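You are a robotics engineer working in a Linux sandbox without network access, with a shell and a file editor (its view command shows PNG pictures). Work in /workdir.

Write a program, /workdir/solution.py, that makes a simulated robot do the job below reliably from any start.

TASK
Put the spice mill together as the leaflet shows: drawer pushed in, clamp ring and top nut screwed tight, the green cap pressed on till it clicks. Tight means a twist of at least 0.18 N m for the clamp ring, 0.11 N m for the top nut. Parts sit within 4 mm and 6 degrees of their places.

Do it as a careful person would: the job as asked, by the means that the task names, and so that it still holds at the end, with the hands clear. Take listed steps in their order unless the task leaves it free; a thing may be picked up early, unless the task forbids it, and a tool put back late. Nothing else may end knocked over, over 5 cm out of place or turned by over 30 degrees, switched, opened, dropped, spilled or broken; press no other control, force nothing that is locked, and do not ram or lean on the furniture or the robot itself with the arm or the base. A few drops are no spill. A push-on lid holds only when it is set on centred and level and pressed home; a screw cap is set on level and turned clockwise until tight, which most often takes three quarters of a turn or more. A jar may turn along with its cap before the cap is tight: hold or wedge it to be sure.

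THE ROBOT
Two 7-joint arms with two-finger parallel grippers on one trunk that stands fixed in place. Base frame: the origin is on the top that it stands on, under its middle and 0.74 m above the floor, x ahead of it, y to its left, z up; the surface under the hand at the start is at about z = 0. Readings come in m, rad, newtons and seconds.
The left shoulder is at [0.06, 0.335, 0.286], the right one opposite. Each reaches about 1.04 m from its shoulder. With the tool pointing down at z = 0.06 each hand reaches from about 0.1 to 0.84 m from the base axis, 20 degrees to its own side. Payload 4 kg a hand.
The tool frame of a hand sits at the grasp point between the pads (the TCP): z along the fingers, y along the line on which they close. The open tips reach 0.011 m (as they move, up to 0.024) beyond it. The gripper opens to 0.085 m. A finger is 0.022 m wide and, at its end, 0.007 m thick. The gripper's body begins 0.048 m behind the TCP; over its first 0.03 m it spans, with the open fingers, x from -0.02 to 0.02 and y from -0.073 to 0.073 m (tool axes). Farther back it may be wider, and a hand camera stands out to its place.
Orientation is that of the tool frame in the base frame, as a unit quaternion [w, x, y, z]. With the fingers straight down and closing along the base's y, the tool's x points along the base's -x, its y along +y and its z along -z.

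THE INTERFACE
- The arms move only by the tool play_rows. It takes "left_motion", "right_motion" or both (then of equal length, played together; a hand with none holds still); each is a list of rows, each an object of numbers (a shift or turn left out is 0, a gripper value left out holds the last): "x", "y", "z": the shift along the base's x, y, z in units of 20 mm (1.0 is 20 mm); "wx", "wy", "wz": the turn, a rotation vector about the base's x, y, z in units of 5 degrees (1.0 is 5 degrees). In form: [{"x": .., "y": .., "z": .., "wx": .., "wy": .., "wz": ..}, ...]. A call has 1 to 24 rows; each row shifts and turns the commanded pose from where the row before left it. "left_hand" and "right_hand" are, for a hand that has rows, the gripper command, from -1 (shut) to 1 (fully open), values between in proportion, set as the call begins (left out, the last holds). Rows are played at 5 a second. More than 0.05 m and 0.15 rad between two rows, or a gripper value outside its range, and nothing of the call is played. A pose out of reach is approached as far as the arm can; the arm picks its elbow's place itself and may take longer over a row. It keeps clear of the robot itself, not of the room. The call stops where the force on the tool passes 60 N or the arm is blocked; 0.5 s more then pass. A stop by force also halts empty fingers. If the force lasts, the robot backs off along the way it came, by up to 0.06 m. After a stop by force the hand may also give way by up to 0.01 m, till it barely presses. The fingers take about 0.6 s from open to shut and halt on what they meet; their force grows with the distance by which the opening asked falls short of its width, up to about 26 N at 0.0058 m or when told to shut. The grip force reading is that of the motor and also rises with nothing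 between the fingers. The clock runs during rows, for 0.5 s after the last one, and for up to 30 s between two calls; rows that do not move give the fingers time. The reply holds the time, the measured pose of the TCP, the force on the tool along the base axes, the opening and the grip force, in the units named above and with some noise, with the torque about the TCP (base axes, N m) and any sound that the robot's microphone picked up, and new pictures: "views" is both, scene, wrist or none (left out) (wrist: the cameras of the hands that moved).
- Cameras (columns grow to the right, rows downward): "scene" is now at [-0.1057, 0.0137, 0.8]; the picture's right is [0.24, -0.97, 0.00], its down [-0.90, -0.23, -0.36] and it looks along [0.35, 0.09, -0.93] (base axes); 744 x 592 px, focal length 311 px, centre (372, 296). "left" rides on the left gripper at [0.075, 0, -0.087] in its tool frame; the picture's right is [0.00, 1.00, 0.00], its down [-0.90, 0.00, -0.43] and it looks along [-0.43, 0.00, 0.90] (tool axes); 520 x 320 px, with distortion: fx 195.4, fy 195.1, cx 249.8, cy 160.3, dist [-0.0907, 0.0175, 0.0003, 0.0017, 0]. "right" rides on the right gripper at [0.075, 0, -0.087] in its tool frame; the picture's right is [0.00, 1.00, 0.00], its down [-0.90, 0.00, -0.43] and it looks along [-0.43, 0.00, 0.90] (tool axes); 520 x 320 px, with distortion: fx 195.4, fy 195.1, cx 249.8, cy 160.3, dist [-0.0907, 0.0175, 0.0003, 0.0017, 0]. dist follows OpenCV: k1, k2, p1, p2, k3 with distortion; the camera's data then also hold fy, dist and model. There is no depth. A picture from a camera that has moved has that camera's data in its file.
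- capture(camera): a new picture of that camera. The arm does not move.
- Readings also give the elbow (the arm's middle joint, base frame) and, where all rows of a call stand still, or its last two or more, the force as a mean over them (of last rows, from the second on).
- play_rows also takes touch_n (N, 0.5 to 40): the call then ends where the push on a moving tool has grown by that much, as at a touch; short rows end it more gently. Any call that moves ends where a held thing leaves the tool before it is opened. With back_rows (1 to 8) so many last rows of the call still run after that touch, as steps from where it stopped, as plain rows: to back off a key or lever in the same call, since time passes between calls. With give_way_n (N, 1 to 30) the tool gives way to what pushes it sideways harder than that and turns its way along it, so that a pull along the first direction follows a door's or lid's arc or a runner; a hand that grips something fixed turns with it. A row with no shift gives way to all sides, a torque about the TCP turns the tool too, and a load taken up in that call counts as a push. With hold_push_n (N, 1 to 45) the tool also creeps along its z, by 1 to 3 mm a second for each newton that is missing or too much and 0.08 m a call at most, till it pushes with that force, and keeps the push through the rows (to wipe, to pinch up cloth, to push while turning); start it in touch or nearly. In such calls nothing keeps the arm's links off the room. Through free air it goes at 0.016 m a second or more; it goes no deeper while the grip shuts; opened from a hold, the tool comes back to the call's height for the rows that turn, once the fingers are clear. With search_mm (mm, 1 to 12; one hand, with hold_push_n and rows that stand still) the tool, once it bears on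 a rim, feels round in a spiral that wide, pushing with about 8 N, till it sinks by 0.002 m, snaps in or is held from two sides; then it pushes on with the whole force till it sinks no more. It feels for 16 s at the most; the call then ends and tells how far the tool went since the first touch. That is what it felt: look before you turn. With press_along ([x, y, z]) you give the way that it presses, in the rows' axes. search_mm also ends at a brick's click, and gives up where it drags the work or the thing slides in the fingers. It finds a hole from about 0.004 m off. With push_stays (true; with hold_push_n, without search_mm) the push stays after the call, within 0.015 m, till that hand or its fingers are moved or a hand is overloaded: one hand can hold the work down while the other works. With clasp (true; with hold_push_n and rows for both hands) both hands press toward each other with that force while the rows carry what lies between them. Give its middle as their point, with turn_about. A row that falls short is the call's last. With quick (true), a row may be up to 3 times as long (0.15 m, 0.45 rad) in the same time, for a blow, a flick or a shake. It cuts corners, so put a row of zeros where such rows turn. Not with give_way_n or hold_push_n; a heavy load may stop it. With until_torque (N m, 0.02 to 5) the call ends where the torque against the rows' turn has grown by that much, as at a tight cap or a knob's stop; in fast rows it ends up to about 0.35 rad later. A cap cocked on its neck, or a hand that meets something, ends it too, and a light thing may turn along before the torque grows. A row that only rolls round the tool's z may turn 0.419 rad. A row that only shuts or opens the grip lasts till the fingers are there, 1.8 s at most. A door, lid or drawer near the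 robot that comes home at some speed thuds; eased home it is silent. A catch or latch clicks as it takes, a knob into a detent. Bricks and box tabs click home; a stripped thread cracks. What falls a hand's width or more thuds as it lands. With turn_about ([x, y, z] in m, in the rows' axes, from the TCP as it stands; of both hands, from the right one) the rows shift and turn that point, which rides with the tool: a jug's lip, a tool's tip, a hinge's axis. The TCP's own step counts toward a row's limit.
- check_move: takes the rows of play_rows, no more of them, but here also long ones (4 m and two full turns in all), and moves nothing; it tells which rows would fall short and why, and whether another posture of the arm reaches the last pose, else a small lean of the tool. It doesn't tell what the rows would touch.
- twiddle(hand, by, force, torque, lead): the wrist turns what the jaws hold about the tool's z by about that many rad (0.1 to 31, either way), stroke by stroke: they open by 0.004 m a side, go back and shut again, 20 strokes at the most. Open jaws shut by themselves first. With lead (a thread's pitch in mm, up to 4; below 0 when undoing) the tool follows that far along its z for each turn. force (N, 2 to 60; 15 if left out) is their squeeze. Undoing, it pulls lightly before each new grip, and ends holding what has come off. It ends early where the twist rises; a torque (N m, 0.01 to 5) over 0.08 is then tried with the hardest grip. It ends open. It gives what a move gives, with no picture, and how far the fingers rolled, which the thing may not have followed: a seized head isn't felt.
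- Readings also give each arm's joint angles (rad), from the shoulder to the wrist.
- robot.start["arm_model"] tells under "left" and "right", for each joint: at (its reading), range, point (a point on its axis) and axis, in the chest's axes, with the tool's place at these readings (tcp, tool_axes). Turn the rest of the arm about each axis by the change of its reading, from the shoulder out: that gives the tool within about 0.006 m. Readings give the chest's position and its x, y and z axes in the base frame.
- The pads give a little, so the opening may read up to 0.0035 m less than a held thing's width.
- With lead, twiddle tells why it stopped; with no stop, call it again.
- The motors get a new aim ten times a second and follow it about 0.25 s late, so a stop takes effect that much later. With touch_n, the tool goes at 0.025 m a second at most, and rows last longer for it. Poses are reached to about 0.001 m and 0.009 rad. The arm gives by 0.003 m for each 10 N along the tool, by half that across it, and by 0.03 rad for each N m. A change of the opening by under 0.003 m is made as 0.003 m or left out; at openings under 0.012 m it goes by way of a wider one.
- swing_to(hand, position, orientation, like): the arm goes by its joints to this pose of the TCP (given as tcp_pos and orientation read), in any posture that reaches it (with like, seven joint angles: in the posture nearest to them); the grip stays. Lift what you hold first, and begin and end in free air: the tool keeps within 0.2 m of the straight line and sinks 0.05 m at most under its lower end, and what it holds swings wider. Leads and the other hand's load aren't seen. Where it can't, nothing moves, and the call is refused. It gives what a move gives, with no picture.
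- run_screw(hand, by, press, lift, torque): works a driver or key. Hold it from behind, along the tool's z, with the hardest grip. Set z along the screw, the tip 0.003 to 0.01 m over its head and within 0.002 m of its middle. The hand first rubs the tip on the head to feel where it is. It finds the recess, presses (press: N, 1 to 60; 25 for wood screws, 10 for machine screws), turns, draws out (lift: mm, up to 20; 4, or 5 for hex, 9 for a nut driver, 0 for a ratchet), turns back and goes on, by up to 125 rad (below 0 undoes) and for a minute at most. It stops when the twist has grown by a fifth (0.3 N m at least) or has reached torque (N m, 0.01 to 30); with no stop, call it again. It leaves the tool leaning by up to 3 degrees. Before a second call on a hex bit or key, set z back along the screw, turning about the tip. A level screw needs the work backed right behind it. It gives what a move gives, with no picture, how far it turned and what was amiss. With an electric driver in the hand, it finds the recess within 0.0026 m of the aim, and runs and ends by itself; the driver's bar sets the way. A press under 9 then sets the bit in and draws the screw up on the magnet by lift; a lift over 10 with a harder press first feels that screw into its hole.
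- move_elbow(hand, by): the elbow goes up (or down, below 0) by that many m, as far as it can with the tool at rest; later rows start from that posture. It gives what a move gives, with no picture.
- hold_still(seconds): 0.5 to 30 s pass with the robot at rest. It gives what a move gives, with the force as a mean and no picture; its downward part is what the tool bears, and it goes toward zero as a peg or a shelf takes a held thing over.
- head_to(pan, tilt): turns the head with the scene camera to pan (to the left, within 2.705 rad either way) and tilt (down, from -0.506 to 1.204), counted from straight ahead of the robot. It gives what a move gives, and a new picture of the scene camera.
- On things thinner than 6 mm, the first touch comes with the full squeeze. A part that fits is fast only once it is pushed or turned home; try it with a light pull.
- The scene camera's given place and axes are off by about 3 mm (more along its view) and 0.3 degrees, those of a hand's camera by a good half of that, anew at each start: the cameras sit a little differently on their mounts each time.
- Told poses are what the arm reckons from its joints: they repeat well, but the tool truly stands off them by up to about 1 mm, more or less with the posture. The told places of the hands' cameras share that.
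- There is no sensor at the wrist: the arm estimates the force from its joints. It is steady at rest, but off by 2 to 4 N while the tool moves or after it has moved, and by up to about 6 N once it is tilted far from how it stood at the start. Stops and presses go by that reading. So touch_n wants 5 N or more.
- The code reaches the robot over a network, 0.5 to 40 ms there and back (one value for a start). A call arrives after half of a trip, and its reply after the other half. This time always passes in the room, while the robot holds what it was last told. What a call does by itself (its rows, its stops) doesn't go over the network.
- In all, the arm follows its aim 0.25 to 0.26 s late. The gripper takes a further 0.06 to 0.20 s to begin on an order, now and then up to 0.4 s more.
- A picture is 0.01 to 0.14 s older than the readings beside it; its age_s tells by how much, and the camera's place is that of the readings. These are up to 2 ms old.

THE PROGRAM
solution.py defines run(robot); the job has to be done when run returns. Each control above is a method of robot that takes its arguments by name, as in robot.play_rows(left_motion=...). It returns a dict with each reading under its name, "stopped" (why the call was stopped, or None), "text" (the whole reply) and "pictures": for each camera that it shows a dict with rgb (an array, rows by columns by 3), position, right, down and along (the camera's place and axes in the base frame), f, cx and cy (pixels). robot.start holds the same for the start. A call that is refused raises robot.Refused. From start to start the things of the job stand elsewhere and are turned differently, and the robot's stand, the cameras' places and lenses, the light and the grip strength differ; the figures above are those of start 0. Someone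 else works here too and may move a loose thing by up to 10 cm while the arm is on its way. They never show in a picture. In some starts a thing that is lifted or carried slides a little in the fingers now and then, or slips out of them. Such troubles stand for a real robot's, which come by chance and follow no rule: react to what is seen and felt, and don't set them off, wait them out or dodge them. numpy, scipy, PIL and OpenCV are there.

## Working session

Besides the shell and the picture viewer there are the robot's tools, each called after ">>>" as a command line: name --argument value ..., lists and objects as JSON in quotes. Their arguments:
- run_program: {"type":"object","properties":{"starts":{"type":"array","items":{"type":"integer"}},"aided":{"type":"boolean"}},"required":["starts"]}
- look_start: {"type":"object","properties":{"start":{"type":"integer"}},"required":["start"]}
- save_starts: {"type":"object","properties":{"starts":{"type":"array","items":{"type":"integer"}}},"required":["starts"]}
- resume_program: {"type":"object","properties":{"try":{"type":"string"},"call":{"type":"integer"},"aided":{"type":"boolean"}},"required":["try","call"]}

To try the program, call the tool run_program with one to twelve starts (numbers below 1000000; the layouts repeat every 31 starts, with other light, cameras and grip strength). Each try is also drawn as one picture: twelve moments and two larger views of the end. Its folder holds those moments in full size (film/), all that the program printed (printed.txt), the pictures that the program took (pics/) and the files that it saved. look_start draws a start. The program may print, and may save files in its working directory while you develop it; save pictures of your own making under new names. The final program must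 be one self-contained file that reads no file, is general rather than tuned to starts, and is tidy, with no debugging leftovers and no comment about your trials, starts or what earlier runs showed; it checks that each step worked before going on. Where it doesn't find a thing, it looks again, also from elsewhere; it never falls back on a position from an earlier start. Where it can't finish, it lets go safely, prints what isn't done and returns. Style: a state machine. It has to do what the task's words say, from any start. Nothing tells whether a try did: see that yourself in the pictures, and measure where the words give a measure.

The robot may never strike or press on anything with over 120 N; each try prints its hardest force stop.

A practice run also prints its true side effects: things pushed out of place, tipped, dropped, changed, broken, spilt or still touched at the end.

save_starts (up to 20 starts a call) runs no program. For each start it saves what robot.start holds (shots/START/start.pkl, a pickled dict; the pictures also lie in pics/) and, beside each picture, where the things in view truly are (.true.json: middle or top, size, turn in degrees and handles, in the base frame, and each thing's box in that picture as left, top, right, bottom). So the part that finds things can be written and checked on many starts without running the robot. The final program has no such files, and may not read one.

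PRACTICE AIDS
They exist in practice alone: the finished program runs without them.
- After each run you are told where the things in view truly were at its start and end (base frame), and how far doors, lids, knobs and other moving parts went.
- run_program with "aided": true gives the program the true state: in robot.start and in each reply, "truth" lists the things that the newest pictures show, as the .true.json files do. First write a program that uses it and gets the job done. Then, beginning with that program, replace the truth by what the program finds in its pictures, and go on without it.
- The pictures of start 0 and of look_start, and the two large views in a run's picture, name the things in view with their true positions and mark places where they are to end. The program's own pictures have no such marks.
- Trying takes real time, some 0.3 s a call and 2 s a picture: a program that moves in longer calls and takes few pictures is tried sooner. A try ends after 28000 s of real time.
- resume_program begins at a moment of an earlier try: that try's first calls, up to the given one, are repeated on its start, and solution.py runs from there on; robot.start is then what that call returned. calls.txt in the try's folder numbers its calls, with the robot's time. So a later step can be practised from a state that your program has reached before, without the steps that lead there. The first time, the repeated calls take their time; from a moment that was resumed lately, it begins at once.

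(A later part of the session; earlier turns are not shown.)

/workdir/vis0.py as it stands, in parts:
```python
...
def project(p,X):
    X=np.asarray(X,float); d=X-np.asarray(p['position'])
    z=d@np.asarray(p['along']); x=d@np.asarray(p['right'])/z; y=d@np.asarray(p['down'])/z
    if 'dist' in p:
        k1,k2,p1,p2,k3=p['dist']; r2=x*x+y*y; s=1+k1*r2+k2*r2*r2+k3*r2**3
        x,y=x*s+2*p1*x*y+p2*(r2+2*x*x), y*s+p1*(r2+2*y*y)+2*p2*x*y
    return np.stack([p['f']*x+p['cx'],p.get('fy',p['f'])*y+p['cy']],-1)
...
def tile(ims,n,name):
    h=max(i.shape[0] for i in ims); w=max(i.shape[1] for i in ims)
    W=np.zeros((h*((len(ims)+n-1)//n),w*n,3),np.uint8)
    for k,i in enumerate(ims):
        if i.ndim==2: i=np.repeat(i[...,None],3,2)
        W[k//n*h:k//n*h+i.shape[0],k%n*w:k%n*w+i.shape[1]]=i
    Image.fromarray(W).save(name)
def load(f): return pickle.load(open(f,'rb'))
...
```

View /workdir/pics/c.png

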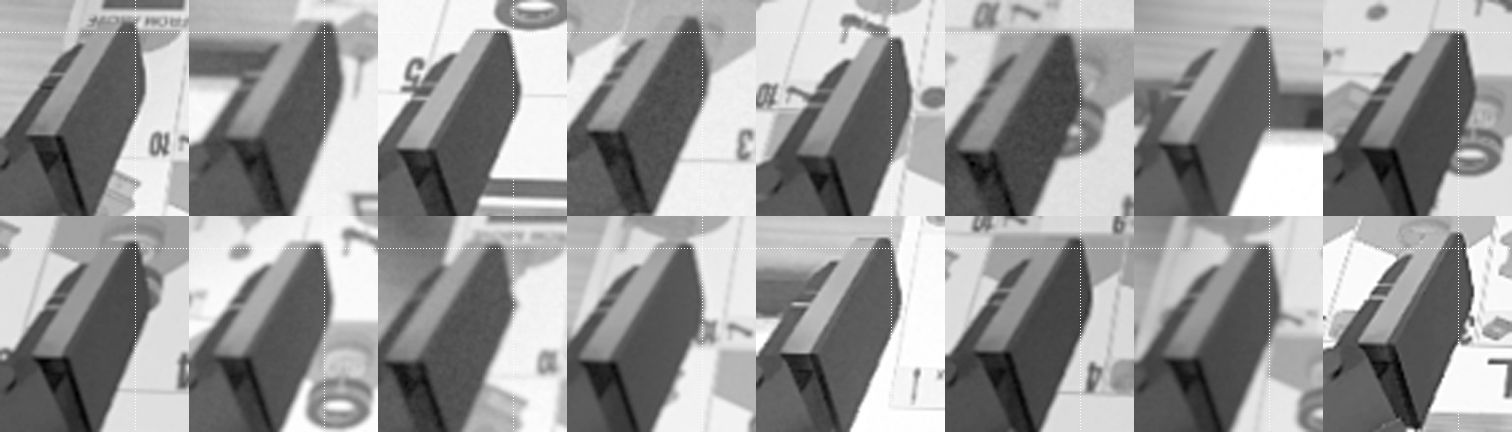

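```bash
mkdir -p /workdir/src; cd /workdir; cat > src/a_geom.py <<'E'
import itertools
from dataclasses import dataclass

import cv2
import numpy as np
from scipy import ndimage
from scipy.spatial.transform import Rotation

# ----------------------------------------------------------------------------
# Geometry
# ----------------------------------------------------------------------------

MM = 1e-3
EX, EY, EZ = np.eye(3)


def unit(v):
    v = np.asarray(v, float)
    return v / (np.linalg.norm(v, axis=-1, keepdims=True) + 1e-12)


def turn(vector):
    return Rotation.from_rotvec(np.array(vector, float)).as_matrix()


def about(axis, degrees):
    return turn(unit(axis) * np.radians(degrees))


def turn_between(start, end):
    """The rotation vector that takes one orientation to another."""
    return Rotation.from_matrix(end @ start.T).as_rotvec()


def angle(a, b):
    return float(np.degrees(np.arccos(np.clip(unit(a) @ unit(b), -1, 1))))


def wrap(degrees, period=360.0):
    return (degrees + period / 2) % period - period / 2


def heading(degrees):
    return about(EZ, degrees) @ EX


def bearing(v):
    return float(np.degrees(np.arctan2(v[1], v[0])))


def frame(z, x):
    """The orientation with this z axis whose x axis lies nearest to x."""
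    z = unit(z)
    x = np.asarray(x, float) - z * (z @ x)
    if np.linalg.norm(x) < 1e-6:
        return frame(z, np.roll(z, 1) + [0.1, 0.2, 0.3])
    x = unit(x)
    return np.column_stack([x, np.cross(z, x), z])


class Pose:
    """A place and an orientation; `a @ b` chains poses, `a(points)` maps points."""

    def __init__(self, p=(0, 0, 0), R=None):
        self.p = np.array(p, float)
        self.R = np.eye(3) if R is None else np.array(R, float)

    def __matmul__(self, other):
        return Pose(self(other.p), self.R @ other.R)

    def __call__(self, points):
        return np.asarray(points) @ self.R.T + self.p

    @property
    def inv(self):
        return Pose(-self.p @ self.R, self.R.T)

    @property
    def z(self):
        return self.R[:, 2]

    @property
    def yaw(self):
        return bearing(self.R[:, 0])

    @property
    def tilt(self):
        return angle(self.z, EZ)

    def shifted(self, shift):
        return Pose(self.p + shift, self.R)

    def turned(self, rotation, pivot):
        return Pose(rotation @ (self.p - pivot) + pivot, rotation @ self.R)


# ----------------------------------------------------------------------------
# Solids and the edges that a camera sees of them (sizes are given in mm)
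# ----------------------------------------------------------------------------


def along_line(a, b, spacing):
    n = max(1, int(round(np.linalg.norm(b - a) / spacing)))
    points = a + np.outer((np.arange(n) + 0.5) / n, b - a)
    return points, np.tile(unit(b - a), (n, 1))


class Block:
    def __init__(self, xs, ys, zs):
        self.span = np.sort(np.array([xs, ys, zs], float)) * MM
        self.middle = self.span.mean(1)
        self.half = self.span[:, 1] - self.middle
        self.corners = np.array(list(itertools.product(*self.span)))
        self.lines = [(self.corners[i], self.corners[i | bit])
                      for bit in (1, 2, 4) for i in range(8) if not i & bit]

    def distance(self, points):
        d = np.abs(points - self.middle) - self.half
        return np.maximum(np.maximum(d[..., 0], d[..., 1]), d[..., 2])

    def creases(self, spacing):
        return [along_line(a, b, spacing) for a, b in self.lines]

    def contours(self, eye, spacing):
        return []


class Lathe:
    """A turned solid, from its anticlockwise outline of (radius, height)."""

    CELL = 0.25 * MM

    def __init__(self, outline, at=(0, 0, 0), axis=EZ):
        self.outline = np.array(outline, float) * MM
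        self.pose = Pose(np.array(at) * MM, frame(axis, EX))
        self.back = self.pose.inv
        self.origin = np.array([0, self.outline[:, 1].min() - 4 * MM])
        cells = (self.outline - self.origin) / self.CELL
        size = cells.max(0).astype(int) + 17
        filled = np.zeros(size[::-1], np.uint8)
        cv2.fillPoly(filled, [np.round(cells).astype(np.int32)], 1)
        self.field = self.CELL * (ndimage.distance_transform_edt(1 - filled)
                                  - np.maximum(ndimage.distance_transform_edt(filled) - 1, 0))

    def distance(self, points):
        local = self.back(points)
        r = np.hypot(local[..., 0], local[..., 1]) / self.CELL
        z = (local[..., 2] - self.origin[1]) / self.CELL
        j = np.clip(r + 0.5, 0, self.field.shape[1] - 1).astype(int)
        i = np.clip(z + 0.5, 0, self.field.shape[0] - 1).astype(int)
        return self.field[i, j] + self.CELL * np.maximum(np.hypot(r - j, z - i) - 1, 0)

    def creases(self, spacing):
        rings = []
        for r, z in self.outline[self.outline[:, 0] > 0]:
            a = np.linspace(0, 2 * np.pi, max(6, int(2 * np.pi * r / spacing)), endpoint=False)
            c, s = np.cos(a), np.sin(a)
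            rings.append((self.pose(np.column_stack([r * c, r * s, z + 0 * a])),
                          np.column_stack([-s, c, 0 * a]) @ self.pose.R.T))
        return rings

    def contours(self, eye, spacing):
        eye = self.back(eye)
        far, towards = np.hypot(eye[0], eye[1]) + 1e-9, np.arctan2(eye[1], eye[0])
        lines = []
        for (r0, z0), (r1, z1) in zip(self.outline, np.roll(self.outline, -1, 0)):
            if z1 - z0 < 1.5 * MM:
                continue
            cosine = (r0 + (r1 - r0) / (z1 - z0) * (eye[2] - z0)) / far
            if abs(cosine) < 1:
                for a in towards + np.arccos(cosine) * np.array([-1, 1]):
                    ends = self.pose([[r * np.cos(a), r * np.sin(a), z] for r, z in ((r0, z0), (r1, z1))])
                    lines.append(along_line(*ends, spacing))
        return lines


class Shape:
    """A rigid thing made of solids."""

    def __init__(self, *solids):
        self.solids = solids
        self.crease_cache = {}
        self.points = self.creases(4 * MM)[0]
        self.low, self.high = self.points.min(0), self.points.max(0)
        self.middle = (self.low + self.high) / 2
        self.radius = float(np.linalg.norm(self.points - self.middle, axis=1).max())

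    def distance(self, points):
        return np.min([solid.distance(points) for solid in self.solids], axis=0)

    def creases(self, spacing):
        if spacing not in self.crease_cache:
            pieces = [piece for solid in self.solids for piece in solid.creases(spacing)]
            self.crease_cache[spacing] = [np.vstack(part) for part in zip(*pieces)]
        return self.crease_cache[spacing]

    def hides(self, points, eye):
        """Which points, in its own frame, this thing covers as seen from the eye."""
        rays = unit(eye - points)
        nearest = np.einsum('ij,ij->i', self.middle - points, rays)
        miss = np.linalg.norm(points + rays * nearest[:, None] - self.middle, axis=1)
        gone = np.maximum(nearest - self.radius, 0.6 * MM)
        hidden = np.zeros(len(points), bool)
        live = np.flatnonzero(miss < self.radius)
        steps = np.arange(8)
        stride = np.full(len(points), 0.5 * MM)
        while len(live):
            t = gone[live, None] + stride[live, None] * steps
            depth = self.distance(points[live, None] + t[..., None] * rays[live, None])
            hidden[live] = (depth < -0.2 * MM).any(1)
            gone[live] = t[:, -1] + np.maximum(depth[:, -1], stride[live])
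            stride[live] = np.minimum(stride[live] * 2, 3 * MM)
            live = live[~hidden[live] & (gone[live] < nearest[live] + self.radius)]
        return hidden

    def edges(self, eye, spacing):
        """Points and tangents, in its own frame, of the edges in sight from the eye."""
        spacing = 2.0 ** (round(2 * np.log2(spacing)) / 2)
        pieces = [self.creases(spacing)] + [c for s in self.solids for c in s.contours(eye, spacing)]
        points, tangents = (np.vstack(part) for part in zip(*pieces))
        seen = ~self.hides(points, eye)
        return points[seen], tangents[seen]
E
cat > src/c_view.py <<'E'


# ----------------------------------------------------------------------------
# Pictures and fitting shapes to them
# ----------------------------------------------------------------------------


class View:
    """A picture with its camera's pose, and the things known to be in its way."""

    def __init__(self, picture, camera=None):
        self.rgb = cv2.GaussianBlur(np.asarray(picture['rgb'], np.float32), (0, 0), 0.6)
        self.size = np.array(self.rgb.shape[1::-1])
        self.camera = camera or told_camera(picture)
        self.focal = np.array([picture['f'], picture.get('fy', picture['f'])])
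        self.centre = np.array([picture['cx'], picture['cy']])
        self.dist = np.asarray(picture.get('dist', np.zeros(5)), float)
        self.clear = np.ones(self.rgb.shape[:2], bool)
        self.screens = []
        self.directions = None

    def pixels(self, points):
        local = (np.asarray(points) - self.camera.p) @ self.camera.R
        depth = np.maximum(local[..., 2], 1e-4)
        x, y = np.clip(local[..., 0] / depth, -3, 3), np.clip(local[..., 1] / depth, -3, 3)
        k1, k2, p1, p2, k3 = self.dist
        r2 = x * x + y * y
        scale = 1 + r2 * (k1 + r2 * (k2 + r2 * k3))
        bent = np.stack([x * scale + 2 * p1 * x * y + p2 * (r2 + 2 * x * x),
                         y * scale + p1 * (r2 + 2 * y * y) + 2 * p2 * x * y], -1)
        return bent * self.focal + self.centre

    def shows(self, uv, border=2):
        inside = ((uv >= border) & (uv <= self.size - 1 - border)).all(-1)
        return inside & self.lookup(self.clear, uv)

    def lookup(self, image, uv):
        cell = np.clip(uv + 0.5, 0, self.size - 1).astype(int)
        return image[cell[..., 1], cell[..., 0]]

    def sample(self, uv, image=None):
        uv = np.asarray(uv, np.float32)
        return cv2.remap(self.rgb if image is None else image, uv[..., 0], uv[..., 1],
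                         cv2.INTER_LINEAR, borderMode=cv2.BORDER_REPLICATE)

    def metres_per_pixel(self, point):
        return float(np.linalg.norm(point - self.camera.p) / self.focal[0])

    def unscreened(self, points):
        free = np.ones(len(points), bool)
        for shape, pose in self.screens:
            back = pose.inv
            free &= ~shape.hides(back(points), back(self.camera.p))
        return free

    def edges(self, shape, pose, pitch=2.5):
        """The shape's edges that this picture should show, about `pitch` pixels apart."""
        middle = pose(shape.middle)
        spacing = max(pitch * self.metres_per_pixel(middle), shape.radius / 30)
        points, tangents = shape.edges(pose.inv(self.camera.p), spacing)
        placed = pose(points)
        keep = self.shows(self.pixels(placed)) & self.unscreened(placed)
        return points[keep], tangents[keep]

    def normals(self, points, tangents):
        uv = self.pixels(points)
        run = unit(self.pixels(points + 0.1 * MM * tangents) - uv)
        return uv, np.column_stack([-run[:, 1], run[:, 0]])

    def nearest_edges(self, uv, normals, reach):
        """For each pixel, how far along its normal the likeliest edge lies, and how clear it is."""
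        offsets = np.arange(-np.ceil(2 * reach) - 1.5, np.ceil(2 * reach) + 1.6, 0.5)
        line = uv[:, None] + offsets[:, None] * normals[:, None]
        side = np.column_stack([normals[:, 1], -normals[:, 0]])[:, None]
        profile = (self.sample(line - side) + self.sample(line) + self.sample(line + side)) / 3
        slope = np.linalg.norm(profile[:, 2:] - profile[:, :-2], axis=2)
        contrast = slope / (profile[:, 1:-1].mean(2) + 40)
        before, here, after = slope[:, :-2], slope[:, 1:-1], slope[:, 2:]
        clarity = contrast[:, 1:-1] ** 2 / (contrast[:, 1:-1] ** 2 + 0.06 ** 2)
        clarity *= (here >= before) & (here > after)
        places = offsets[2:-2] + 0.25 * (after - before) / np.maximum(2 * here - before - after, 1e-6)
        best = np.argmax(clarity * np.exp(-0.5 * (offsets[2:-2] / reach) ** 2), axis=1)
        rows = np.arange(len(uv))
        return np.where(clarity[rows, best] > 0, places[rows, best], 0), clarity[rows, best]

    def agreement(self, uv, normals):
        """How well the picture's gradients line up with these normals, from -1 to 1."""
        if self.directions is None:
            gx, gy = (cv2.Sobel(self.rgb, cv2.CV_32F, *d, scale=1 / 8) for d in ((1, 0), (0, 1)))
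            xx, yy, xy = (gx * gx).sum(2), (gy * gy).sum(2), (gx * gy).sum(2)
            norm = xx + yy + (0.05 * (self.rgb.mean(2) + 40)) ** 2
            self.directions = np.dstack([xx - yy, 2 * xy]) * (self.clear / norm)[..., None]
        found = self.lookup(self.directions, uv)
        nx, ny = normals[..., 0], normals[..., 1]
        return found[..., 0] * (nx * nx - ny * ny) + found[..., 1] * 2 * nx * ny


def told_camera(picture):
    axes = np.column_stack([picture['right'], picture['down'], picture['along']])
    return Pose(picture['position'], Rotation.from_matrix(axes).as_matrix())


def freedom(shift, degrees, axes=None):
    """How far a fit may stray: mm along and degrees about each of these axes."""
    axes = np.eye(3) if axes is None else axes
    spread = np.concatenate([np.broadcast_to(shift, 3) * MM, np.radians(np.broadcast_to(degrees, 3))])
    return np.kron(np.eye(2), axes.T) / spread[:, None]


@dataclass
class Fit:
    pose: Pose
    support: float = 0.0
    samples: int = 0


def fit_shape(shape, guess, views, prior, reaches=(3, 2, 1.2, 0.8), carriers=None):
    """Pulls a shape's edges onto those in the views, held back by the prior.

    With carriers, the pose is counted from each view's own carrier (the hand that holds the thing).
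    """
    pose, support, count = guess, 0.0, 0
    carriers = carriers or [Pose()] * len(views)
    for stage, reach in enumerate(reaches):
        if stage % 2 == 0:
            edges = [view.edges(shape, carrier @ pose) for view, carrier in zip(views, carriers)]
        middle = pose(shape.middle)
        rows, gaps, weights = [], [], []
        for view, carrier, (points, tangents) in zip(views, carriers, edges):
            if len(points) < 4:
                continue
            placed = carrier(pose(points))
            uv, normals = view.normals(placed, tangents @ (carrier.R @ pose.R).T)
            gap, clarity = view.nearest_edges(uv, normals, reach)
            pull = np.column_stack([((view.pixels(placed + 0.1 * MM * axis) - uv) * normals).sum(1)
                                    for axis in carrier.R.T]) / (0.1 * MM)
            rows.append(np.hstack([pull, np.cross(pose(points) - middle, pull)]))
            gaps.append(gap)
            weights.append(clarity)
        if not rows:
            return Fit(guess)
        rows, gaps, weights = np.vstack(rows), np.concatenate(gaps), np.concatenate(weights)
        strayed = np.concatenate([middle - guess(shape.middle), turn_between(guess.R, pose.R)])
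        step = np.zeros(6)
        for _ in range(4):
            trust = weights / (1 + ((gaps - rows @ step) / (0.6 * reach)) ** 2) ** 2
            step = np.linalg.solve(rows.T @ (rows * trust[:, None]) + prior.T @ prior,
                                   rows.T @ (trust * gaps) - prior.T @ prior @ strayed)
        pose = pose.turned(turn(step[3:]), middle).shifted(step[:3])
        support, count = float(np.mean(weights * np.exp(-0.5 * ((gaps - rows @ step) / 0.7) ** 2))), len(gaps)
    return Fit(pose, support, count)
E
cat > dev.py <<'E'
import glob,pickle,json,sys,time,os
from PIL import Image
_src=''.join(open(f).read() for f in sorted(glob.glob('/workdir/src/[a-y]_*.py')))
exec(compile(_src,'all.py','exec'))
np.set_printoptions(precision=2,suppress=True,linewidth=200)
from vis0 import tile,load,loadpic
def q2R(q): return Rotation.from_quat([q[1],q[2],q[3],q[0]]).as_matrix()
def overlay(view,items,c=None,w=None,size=400,gamma=0.7,col=(0,255,0)):
    c=items[0][1](items[0][0].middle) if c is None else c; w=w or items[0][0].radius*2.3
    uv=view.pixels(c); half=w/view.metres_per_pixel(c)/2/max(0.5,unit(c-view.camera.p)@view.camera.z); k=size/2/half
    M=np.array([[k,0,size/2-k*uv[0]],[0,k,size/2-k*uv[1]]])
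    im=cv2.warpAffine(view.rgb,M,(size,size),flags=cv2.INTER_CUBIC); im=np.clip(im,0,255); im=(255*(im/max(60,np.percentile(im,99.5))).clip(0,1)**gamma).astype(np.uint8).copy()
    for sh,pose in items:
        P,T=view.edges(sh,pose,pitch=2)
        for u in view.pixels(pose(P))*k+M[:,2]: cv2.circle(im,(int(u[0]*16),int(u[1]*16)),12,col,-1,cv2.LINE_AA,4)
    return im
def label(im,t): cv2.putText(im,str(t),(3,14),0,0.45,(0,0,0),3); cv2.putText(im,str(t),(3,14),0,0.45,(255,255,0),1); return im
E
cat > t.py <<'E'
from dev import *
a=np.arctan2(.43,.9); N=np.array([[0,1,0],[-np.cos(a),0,-np.sin(a)],[-np.sin(a),0,np.cos(a)]]).T
MOUNT=Pose([0.075,0,-0.087],N)
def pads(w,tip,th=7.5,L=37.5,hw=11): return Shape(*[Block((-hw,hw),(s*w/2,s*(w/2+th)),(tip-L,tip)) for s in(1,-1)])
ims=[]
for f,w,tip in [('runs/007_start7/lid0.pkl',85.3,11),('runs/005_start0/washer0.pkl',54,20.4),('runs/005_start0/washer1.pkl',23.6,24.2),('runs/006_start11/clamp1.pkl',0,24.2)]:
    v=View(load(f)[0],MOUNT); sh=pads(w,tip)
    ft=fit_shape(sh,Pose(),[v],freedom(3,0.01),reaches=(3,3,2,2,1.2,.8)); print(ft.pose.p*1e3,ft.support)
    for s in (1,-1): ims.append(overlay(v,[(sh,ft.pose)],np.array([0,s*(w/2+3)*MM,(tip-15)*MM]),0.055))
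tile(ims,4,'pics/c.png')
E
python3 t.py
```

```text
[ 0.01  0.2  -1.45] 0.4167592769840426
[ 0.11 -0.17  1.37] 0.596457048545498
[-3.52 -0.23  4.26] 0.6546205209149387
[-2.86 -1.01  2.57] 0.46438038955206756
```

View /workdir/pics/c.png

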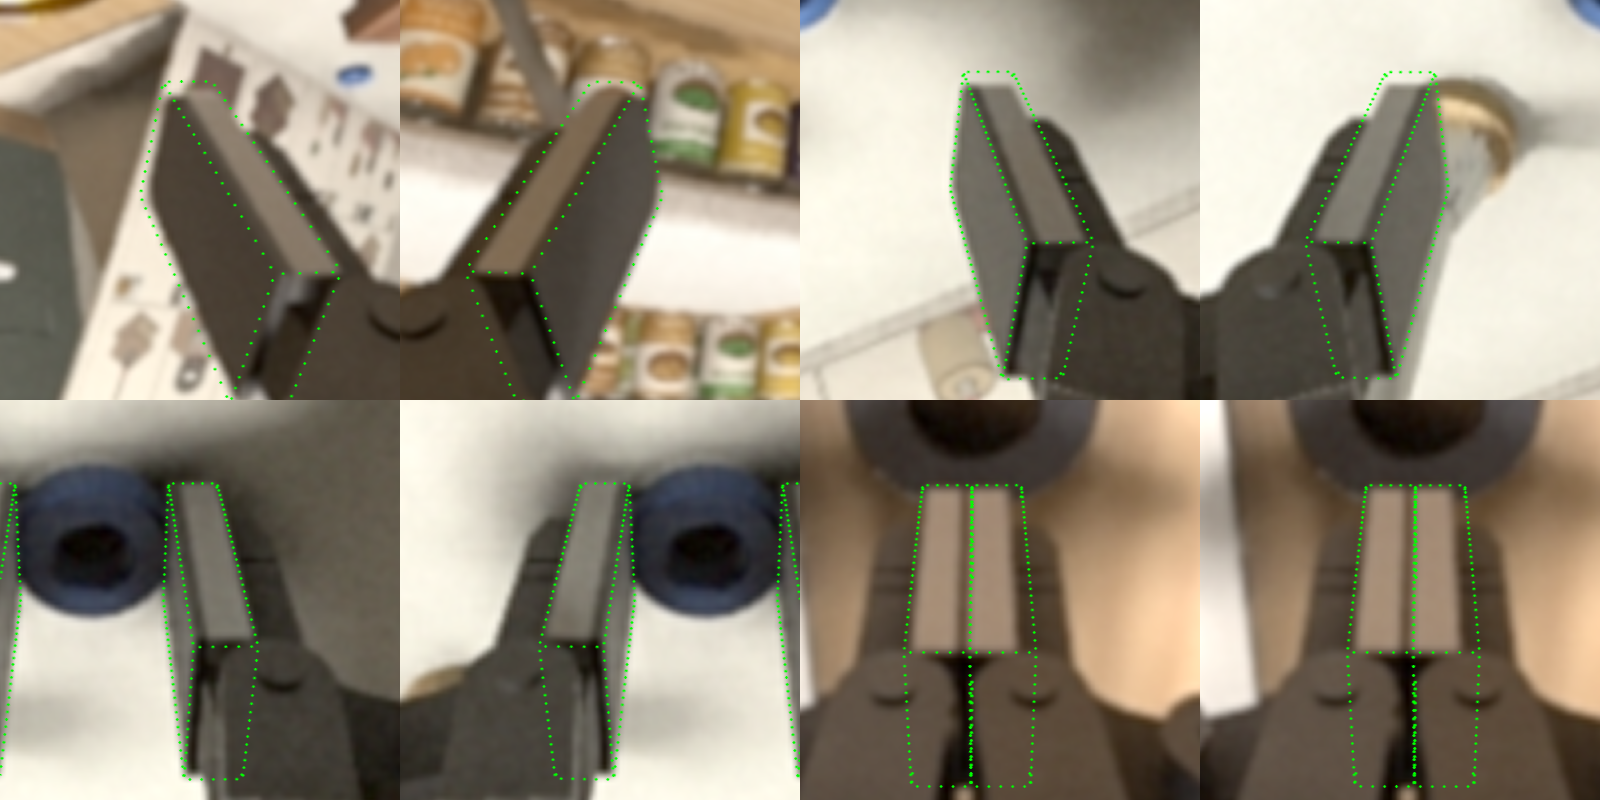

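```bash
cd /workdir; cat > src/e_arm.py <<'E'


# ----------------------------------------------------------------------------
# The arms
# ----------------------------------------------------------------------------

UPPER_ARM, FOREARM, WRIST_TO_TCP = 0.421, 0.314, 0.3095
WIDEST = 0.085
MOUNT = Pose([0.075, 0, -0.087], frame([-0.43, 0, 0.9], EY))


def tip_reach(opening):
    """How far the fingertips stand beyond the TCP at this opening."""
    return np.sqrt(0.05715 ** 2 - (opening / 2 - 0.0055) ** 2) - 0.0326


def swung(a, b):
    """The shortest rotation that takes direction a to direction b."""
    return turn(unit(np.cross(a, b)) * np.radians(angle(a, b)))


class Hand:
    """One arm: its latest readings, the pose that it was told, and what it can reach."""

    def __init__(self, name, start):
        self.name = name
        self.side = 1 if name == 'left' else -1
        self.shoulder = np.add(start['arm_model'][name]['point'][1], start['chest position'])
        self.mount = MOUNT
        self.read(start)
        self.aim = self.pose

    def read(self, reply):
        w, x, y, z = reply[self.name + '_orientation']
        self.pose = Pose(reply[self.name + '_tcp_pos'], Rotation.from_quat([x, y, z, w]).as_matrix())
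        self.force = np.array(reply[self.name + '_contact_force'])
        self.moment = np.array(reply[self.name + '_moment'])
        self.opening = reply[self.name + '_opening']
        self.joints = np.array(reply[self.name + '_joint angles'])
        self.elbow = np.array(reply[self.name + '_elbow'])

    def posture(self, p, z):
        """Elbow, wrist and the elbow's axis for a tool at p pointing along z, with the elbow up."""
        wrist = p - WRIST_TO_TCP * z
        span = np.linalg.norm(wrist - self.shoulder)
        out = (wrist - self.shoulder) / span
        hinge = unit(np.cross(EZ, out))
        run = (UPPER_ARM ** 2 - FOREARM ** 2 + span ** 2) / (2 * span)
        rise = np.sqrt(max(UPPER_ARM ** 2 - run ** 2, 0))
        return self.shoulder + run * out + rise * np.cross(out, hinge), wrist, hinge

    def unrolled(self, p, z):
        """The tool's orientation with the wrist in the middle of its roll."""
        elbow, wrist, hinge = self.posture(p, z)
        y = -swung(wrist - elbow, z) @ hinge
        return np.column_stack([np.cross(y, z), y, z])

    def roll(self, pose):
        return bearing(self.unrolled(pose.p, pose.z).T @ pose.R[:, 0])

    def strain(self, pose):
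        """How near a pose is to the arm's limits: 0 is easy, over 1 is out of reach."""
        elbow, wrist, hinge = self.posture(pose.p, pose.z)
        span = np.linalg.norm(wrist - self.shoulder)
        outward = wrist - self.shoulder
        if np.hypot(*outward[:2]) < 0.12 or abs(bearing(outward)) > 125:
            return 2.0
        return max(0.0, (0.30 - span) / 0.047, (span - 0.64) / 0.07,
                   (angle(wrist - elbow, pose.z) - 90) / 20, (abs(self.roll(pose)) - 100) / 42)

    def straight(self, start, end, stride=0.045, sweep=0.14):
        """Poses on the straight way from start to end, one for each row."""
        spin = turn_between(start.R, end.R)
        n = int(np.ceil(max(np.linalg.norm(end.p - start.p) / stride, np.linalg.norm(spin) / sweep, 1e-3)))
        return [Pose(start.p + (end.p - start.p) * k / n, turn(spin * k / n) @ start.R) for k in range(1, n + 1)]

    def across(self, start, end):
        """Poses from start to end that go round the shoulder and keep the wrist within its roll."""
        joint = self.side * np.degrees(self.joints[6])
        first = self.roll(start)
        if abs(first) > 145:
            first = joint + wrap(first - joint)
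        last = self.roll(end)
        lean = turn_between(np.eye(3), swung(start.z, end.z))
        gaps = [np.hypot(*(pose.p - WRIST_TO_TCP * pose.z - self.shoulder)[:2]) for pose in (start, end)]

        def at(s):
            z = turn(lean * s) @ start.z
            p = start.p + (end.p - start.p) * s
            outward = (p - WRIST_TO_TCP * z - self.shoulder) * [1, 1, 0]
            p = p + unit(outward) * max(0.0, min(*gaps, 0.27) - np.linalg.norm(outward))
            return Pose(p, self.unrolled(p, z) @ about(EZ, first + (last - first) * s))

        for n in itertools.count(len(self.straight(start, end))):
            way = [start] + [at(k / n) for k in range(1, n + 1)]
            if all(np.linalg.norm(b.p - a.p) < 0.048 and np.linalg.norm(turn_between(a.R, b.R)) < 0.147
                   for a, b in zip(way, way[1:])):
                return way[1:]


class Rig:
    """The robot's two arms and its cameras."""

    def __init__(self, robot):
        self.robot = robot
        self.left, self.right = self.hands = Hand('left', robot.start), Hand('right', robot.start)
        self.reply = robot.start

    def other(self, hand):
        return self.right if hand is self.left else self.left

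    def take(self, reply):
        self.reply = reply
        for hand in self.hands:
            hand.read(reply)
        return reply

    def play(self, ways, grips=None, **options):
        """Takes each hand through its list of poses; gives the reason if it was stopped."""
        length = max(len(way) for way in ways.values())
        for first in range(0, length, 24):
            call = dict(options)
            for hand, way in ways.items():
                rows = []
                for k in range(first, min(first + 24, length)):
                    pose = way[min(k, len(way) - 1)]
                    step = np.concatenate([(pose.p - hand.aim.p) / 0.02,
                                           turn_between(hand.aim.R, pose.R) / np.radians(5)])
                    rows.append(dict(zip(('x', 'y', 'z', 'wx', 'wy', 'wz'), np.round(step, 6).tolist())))
                    hand.aim = pose
                call[hand.name + '_motion'] = rows
                if grips and grips.get(hand) is not None and first == 0:
                    call[hand.name + '_hand'] = float(np.clip(2 * grips[hand] / WIDEST - 1, -1, 1))
            stopped = self.take(self.robot.play_rows(**call))['stopped']
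            yielding = 'hold_push_n' in options or 'give_way_n' in options
            for hand in ways:
                if stopped or yielding:
                    hand.aim = hand.pose
            if stopped:
                return stopped
        return None

    def move(self, hand, pose, grip=None, stride=0.045, sweep=0.14, **options):
        return self.play({hand: hand.straight(hand.aim, pose, stride, sweep)}, {hand: grip}, **options)

    def grip(self, hand, opening):
        return self.play({hand: [hand.aim]}, {hand: opening})
E
cat > dbg.py <<'E'


import pickle, time
def save(name, obj): pickle.dump(obj, open(name + '.pkl', 'wb'))
def snap(rig, cam, name):
    o = rig.robot.capture(camera=cam)
    save(name, (o['pictures'][cam], {k: v for k, v in {**rig.reply, **o}.items() if k not in ('pictures', 'arm_model')}))
    return o
def tell(rig, h, tag=''):
    print(tag, 't', rig.reply['time'], 'p', np.round(h.pose.p * 1e3, 1), 'err', np.round((h.pose.p - h.aim.p) * 1e3, 1), 'F', h.force, 'M', h.moment, 'op', h.opening, 'stop', rig.reply['stopped'])
def truth(o): return {t['name']: t for t in o['truth']}
E
cat > ex6.py <<'E'
def run(robot):
    t0=time.time(); rig=Rig(robot); T=truth(robot.start); L,R=rig.hands
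    def tool(h,y,z=0.19,x=0.32): return Pose([x,y,z],frame(-EZ,-h.side*EY))
    park={h:Pose(h.shoulder*[1,1,0]+0.36*heading(h.side*70)+0.33*EZ,frame(-EZ,heading(0))) for h in rig.hands}
    rig.play({h:h.across(h.aim,park[h]) for h in rig.hands}); snap(rig,'scene','scene')
    for h in rig.hands: print(h.joints,h.roll(h.pose),h.elbow)
    yc=T['white work board']['centre'][1]
    ys=yc+np.linspace(0.45,-0.45,8)
    for k in range(4):
        goal={L:Pose([0.32,ys[k],0.19],frame(-EZ,-EY)),R:Pose([0.32,ys[k+4],0.19],frame(-EZ,EY))}
        goal[L]=goal[L].shifted(0.04*EY); goal[R]=goal[R].shifted(-0.04*EY)
        rig.play({h:h.across(h.aim,goal[h]) for h in rig.hands})
        for h in rig.hands:
            snap(rig,h.name,f'sv{k}{h.name}')
            if k in(0,3): print(np.round(h.joints,2),round(h.roll(h.pose)),round(h.strain(h.pose),2),rig.reply['stopped'])
    if T['spice mill box']['tilt']==0 and T['spice mill box']['centre'][0]>0.3:
        rig.play({h:h.across(h.aim,park[h]) for h in rig.hands})
        for h,n in((L,'spice mill box'),(R,'spice mill box')):
            c=np.array(T[n]['centre'])*[1,1,0]
            for i,(z,r,g) in enumerate([(0.19,-120,.085),(0.19,-40,.085),(0.19,40,.06),(0.19,120,.04),(0.17,120,.02),(0.17,0,0),(0.17,-120,.085)]):
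                p=c+z*EZ
                rig.play({h:h.across(h.aim,Pose(p,h.unrolled(p,-EZ)@about(EZ,r)))+[]},{h:g}); snap(rig,h.name,f'cal{i}{h.name}')
            rig.play({h:h.across(h.aim,park[h])})
        print(robot.check_move(left_motion=[{'x':-10,'y':-10,'z':-14}]))
    print(time.time()-t0,rig.reply['time'])
E
cat src/[a-y]_*.py dbg.py ex6.py > solution.py
```

```text
(no output)
```

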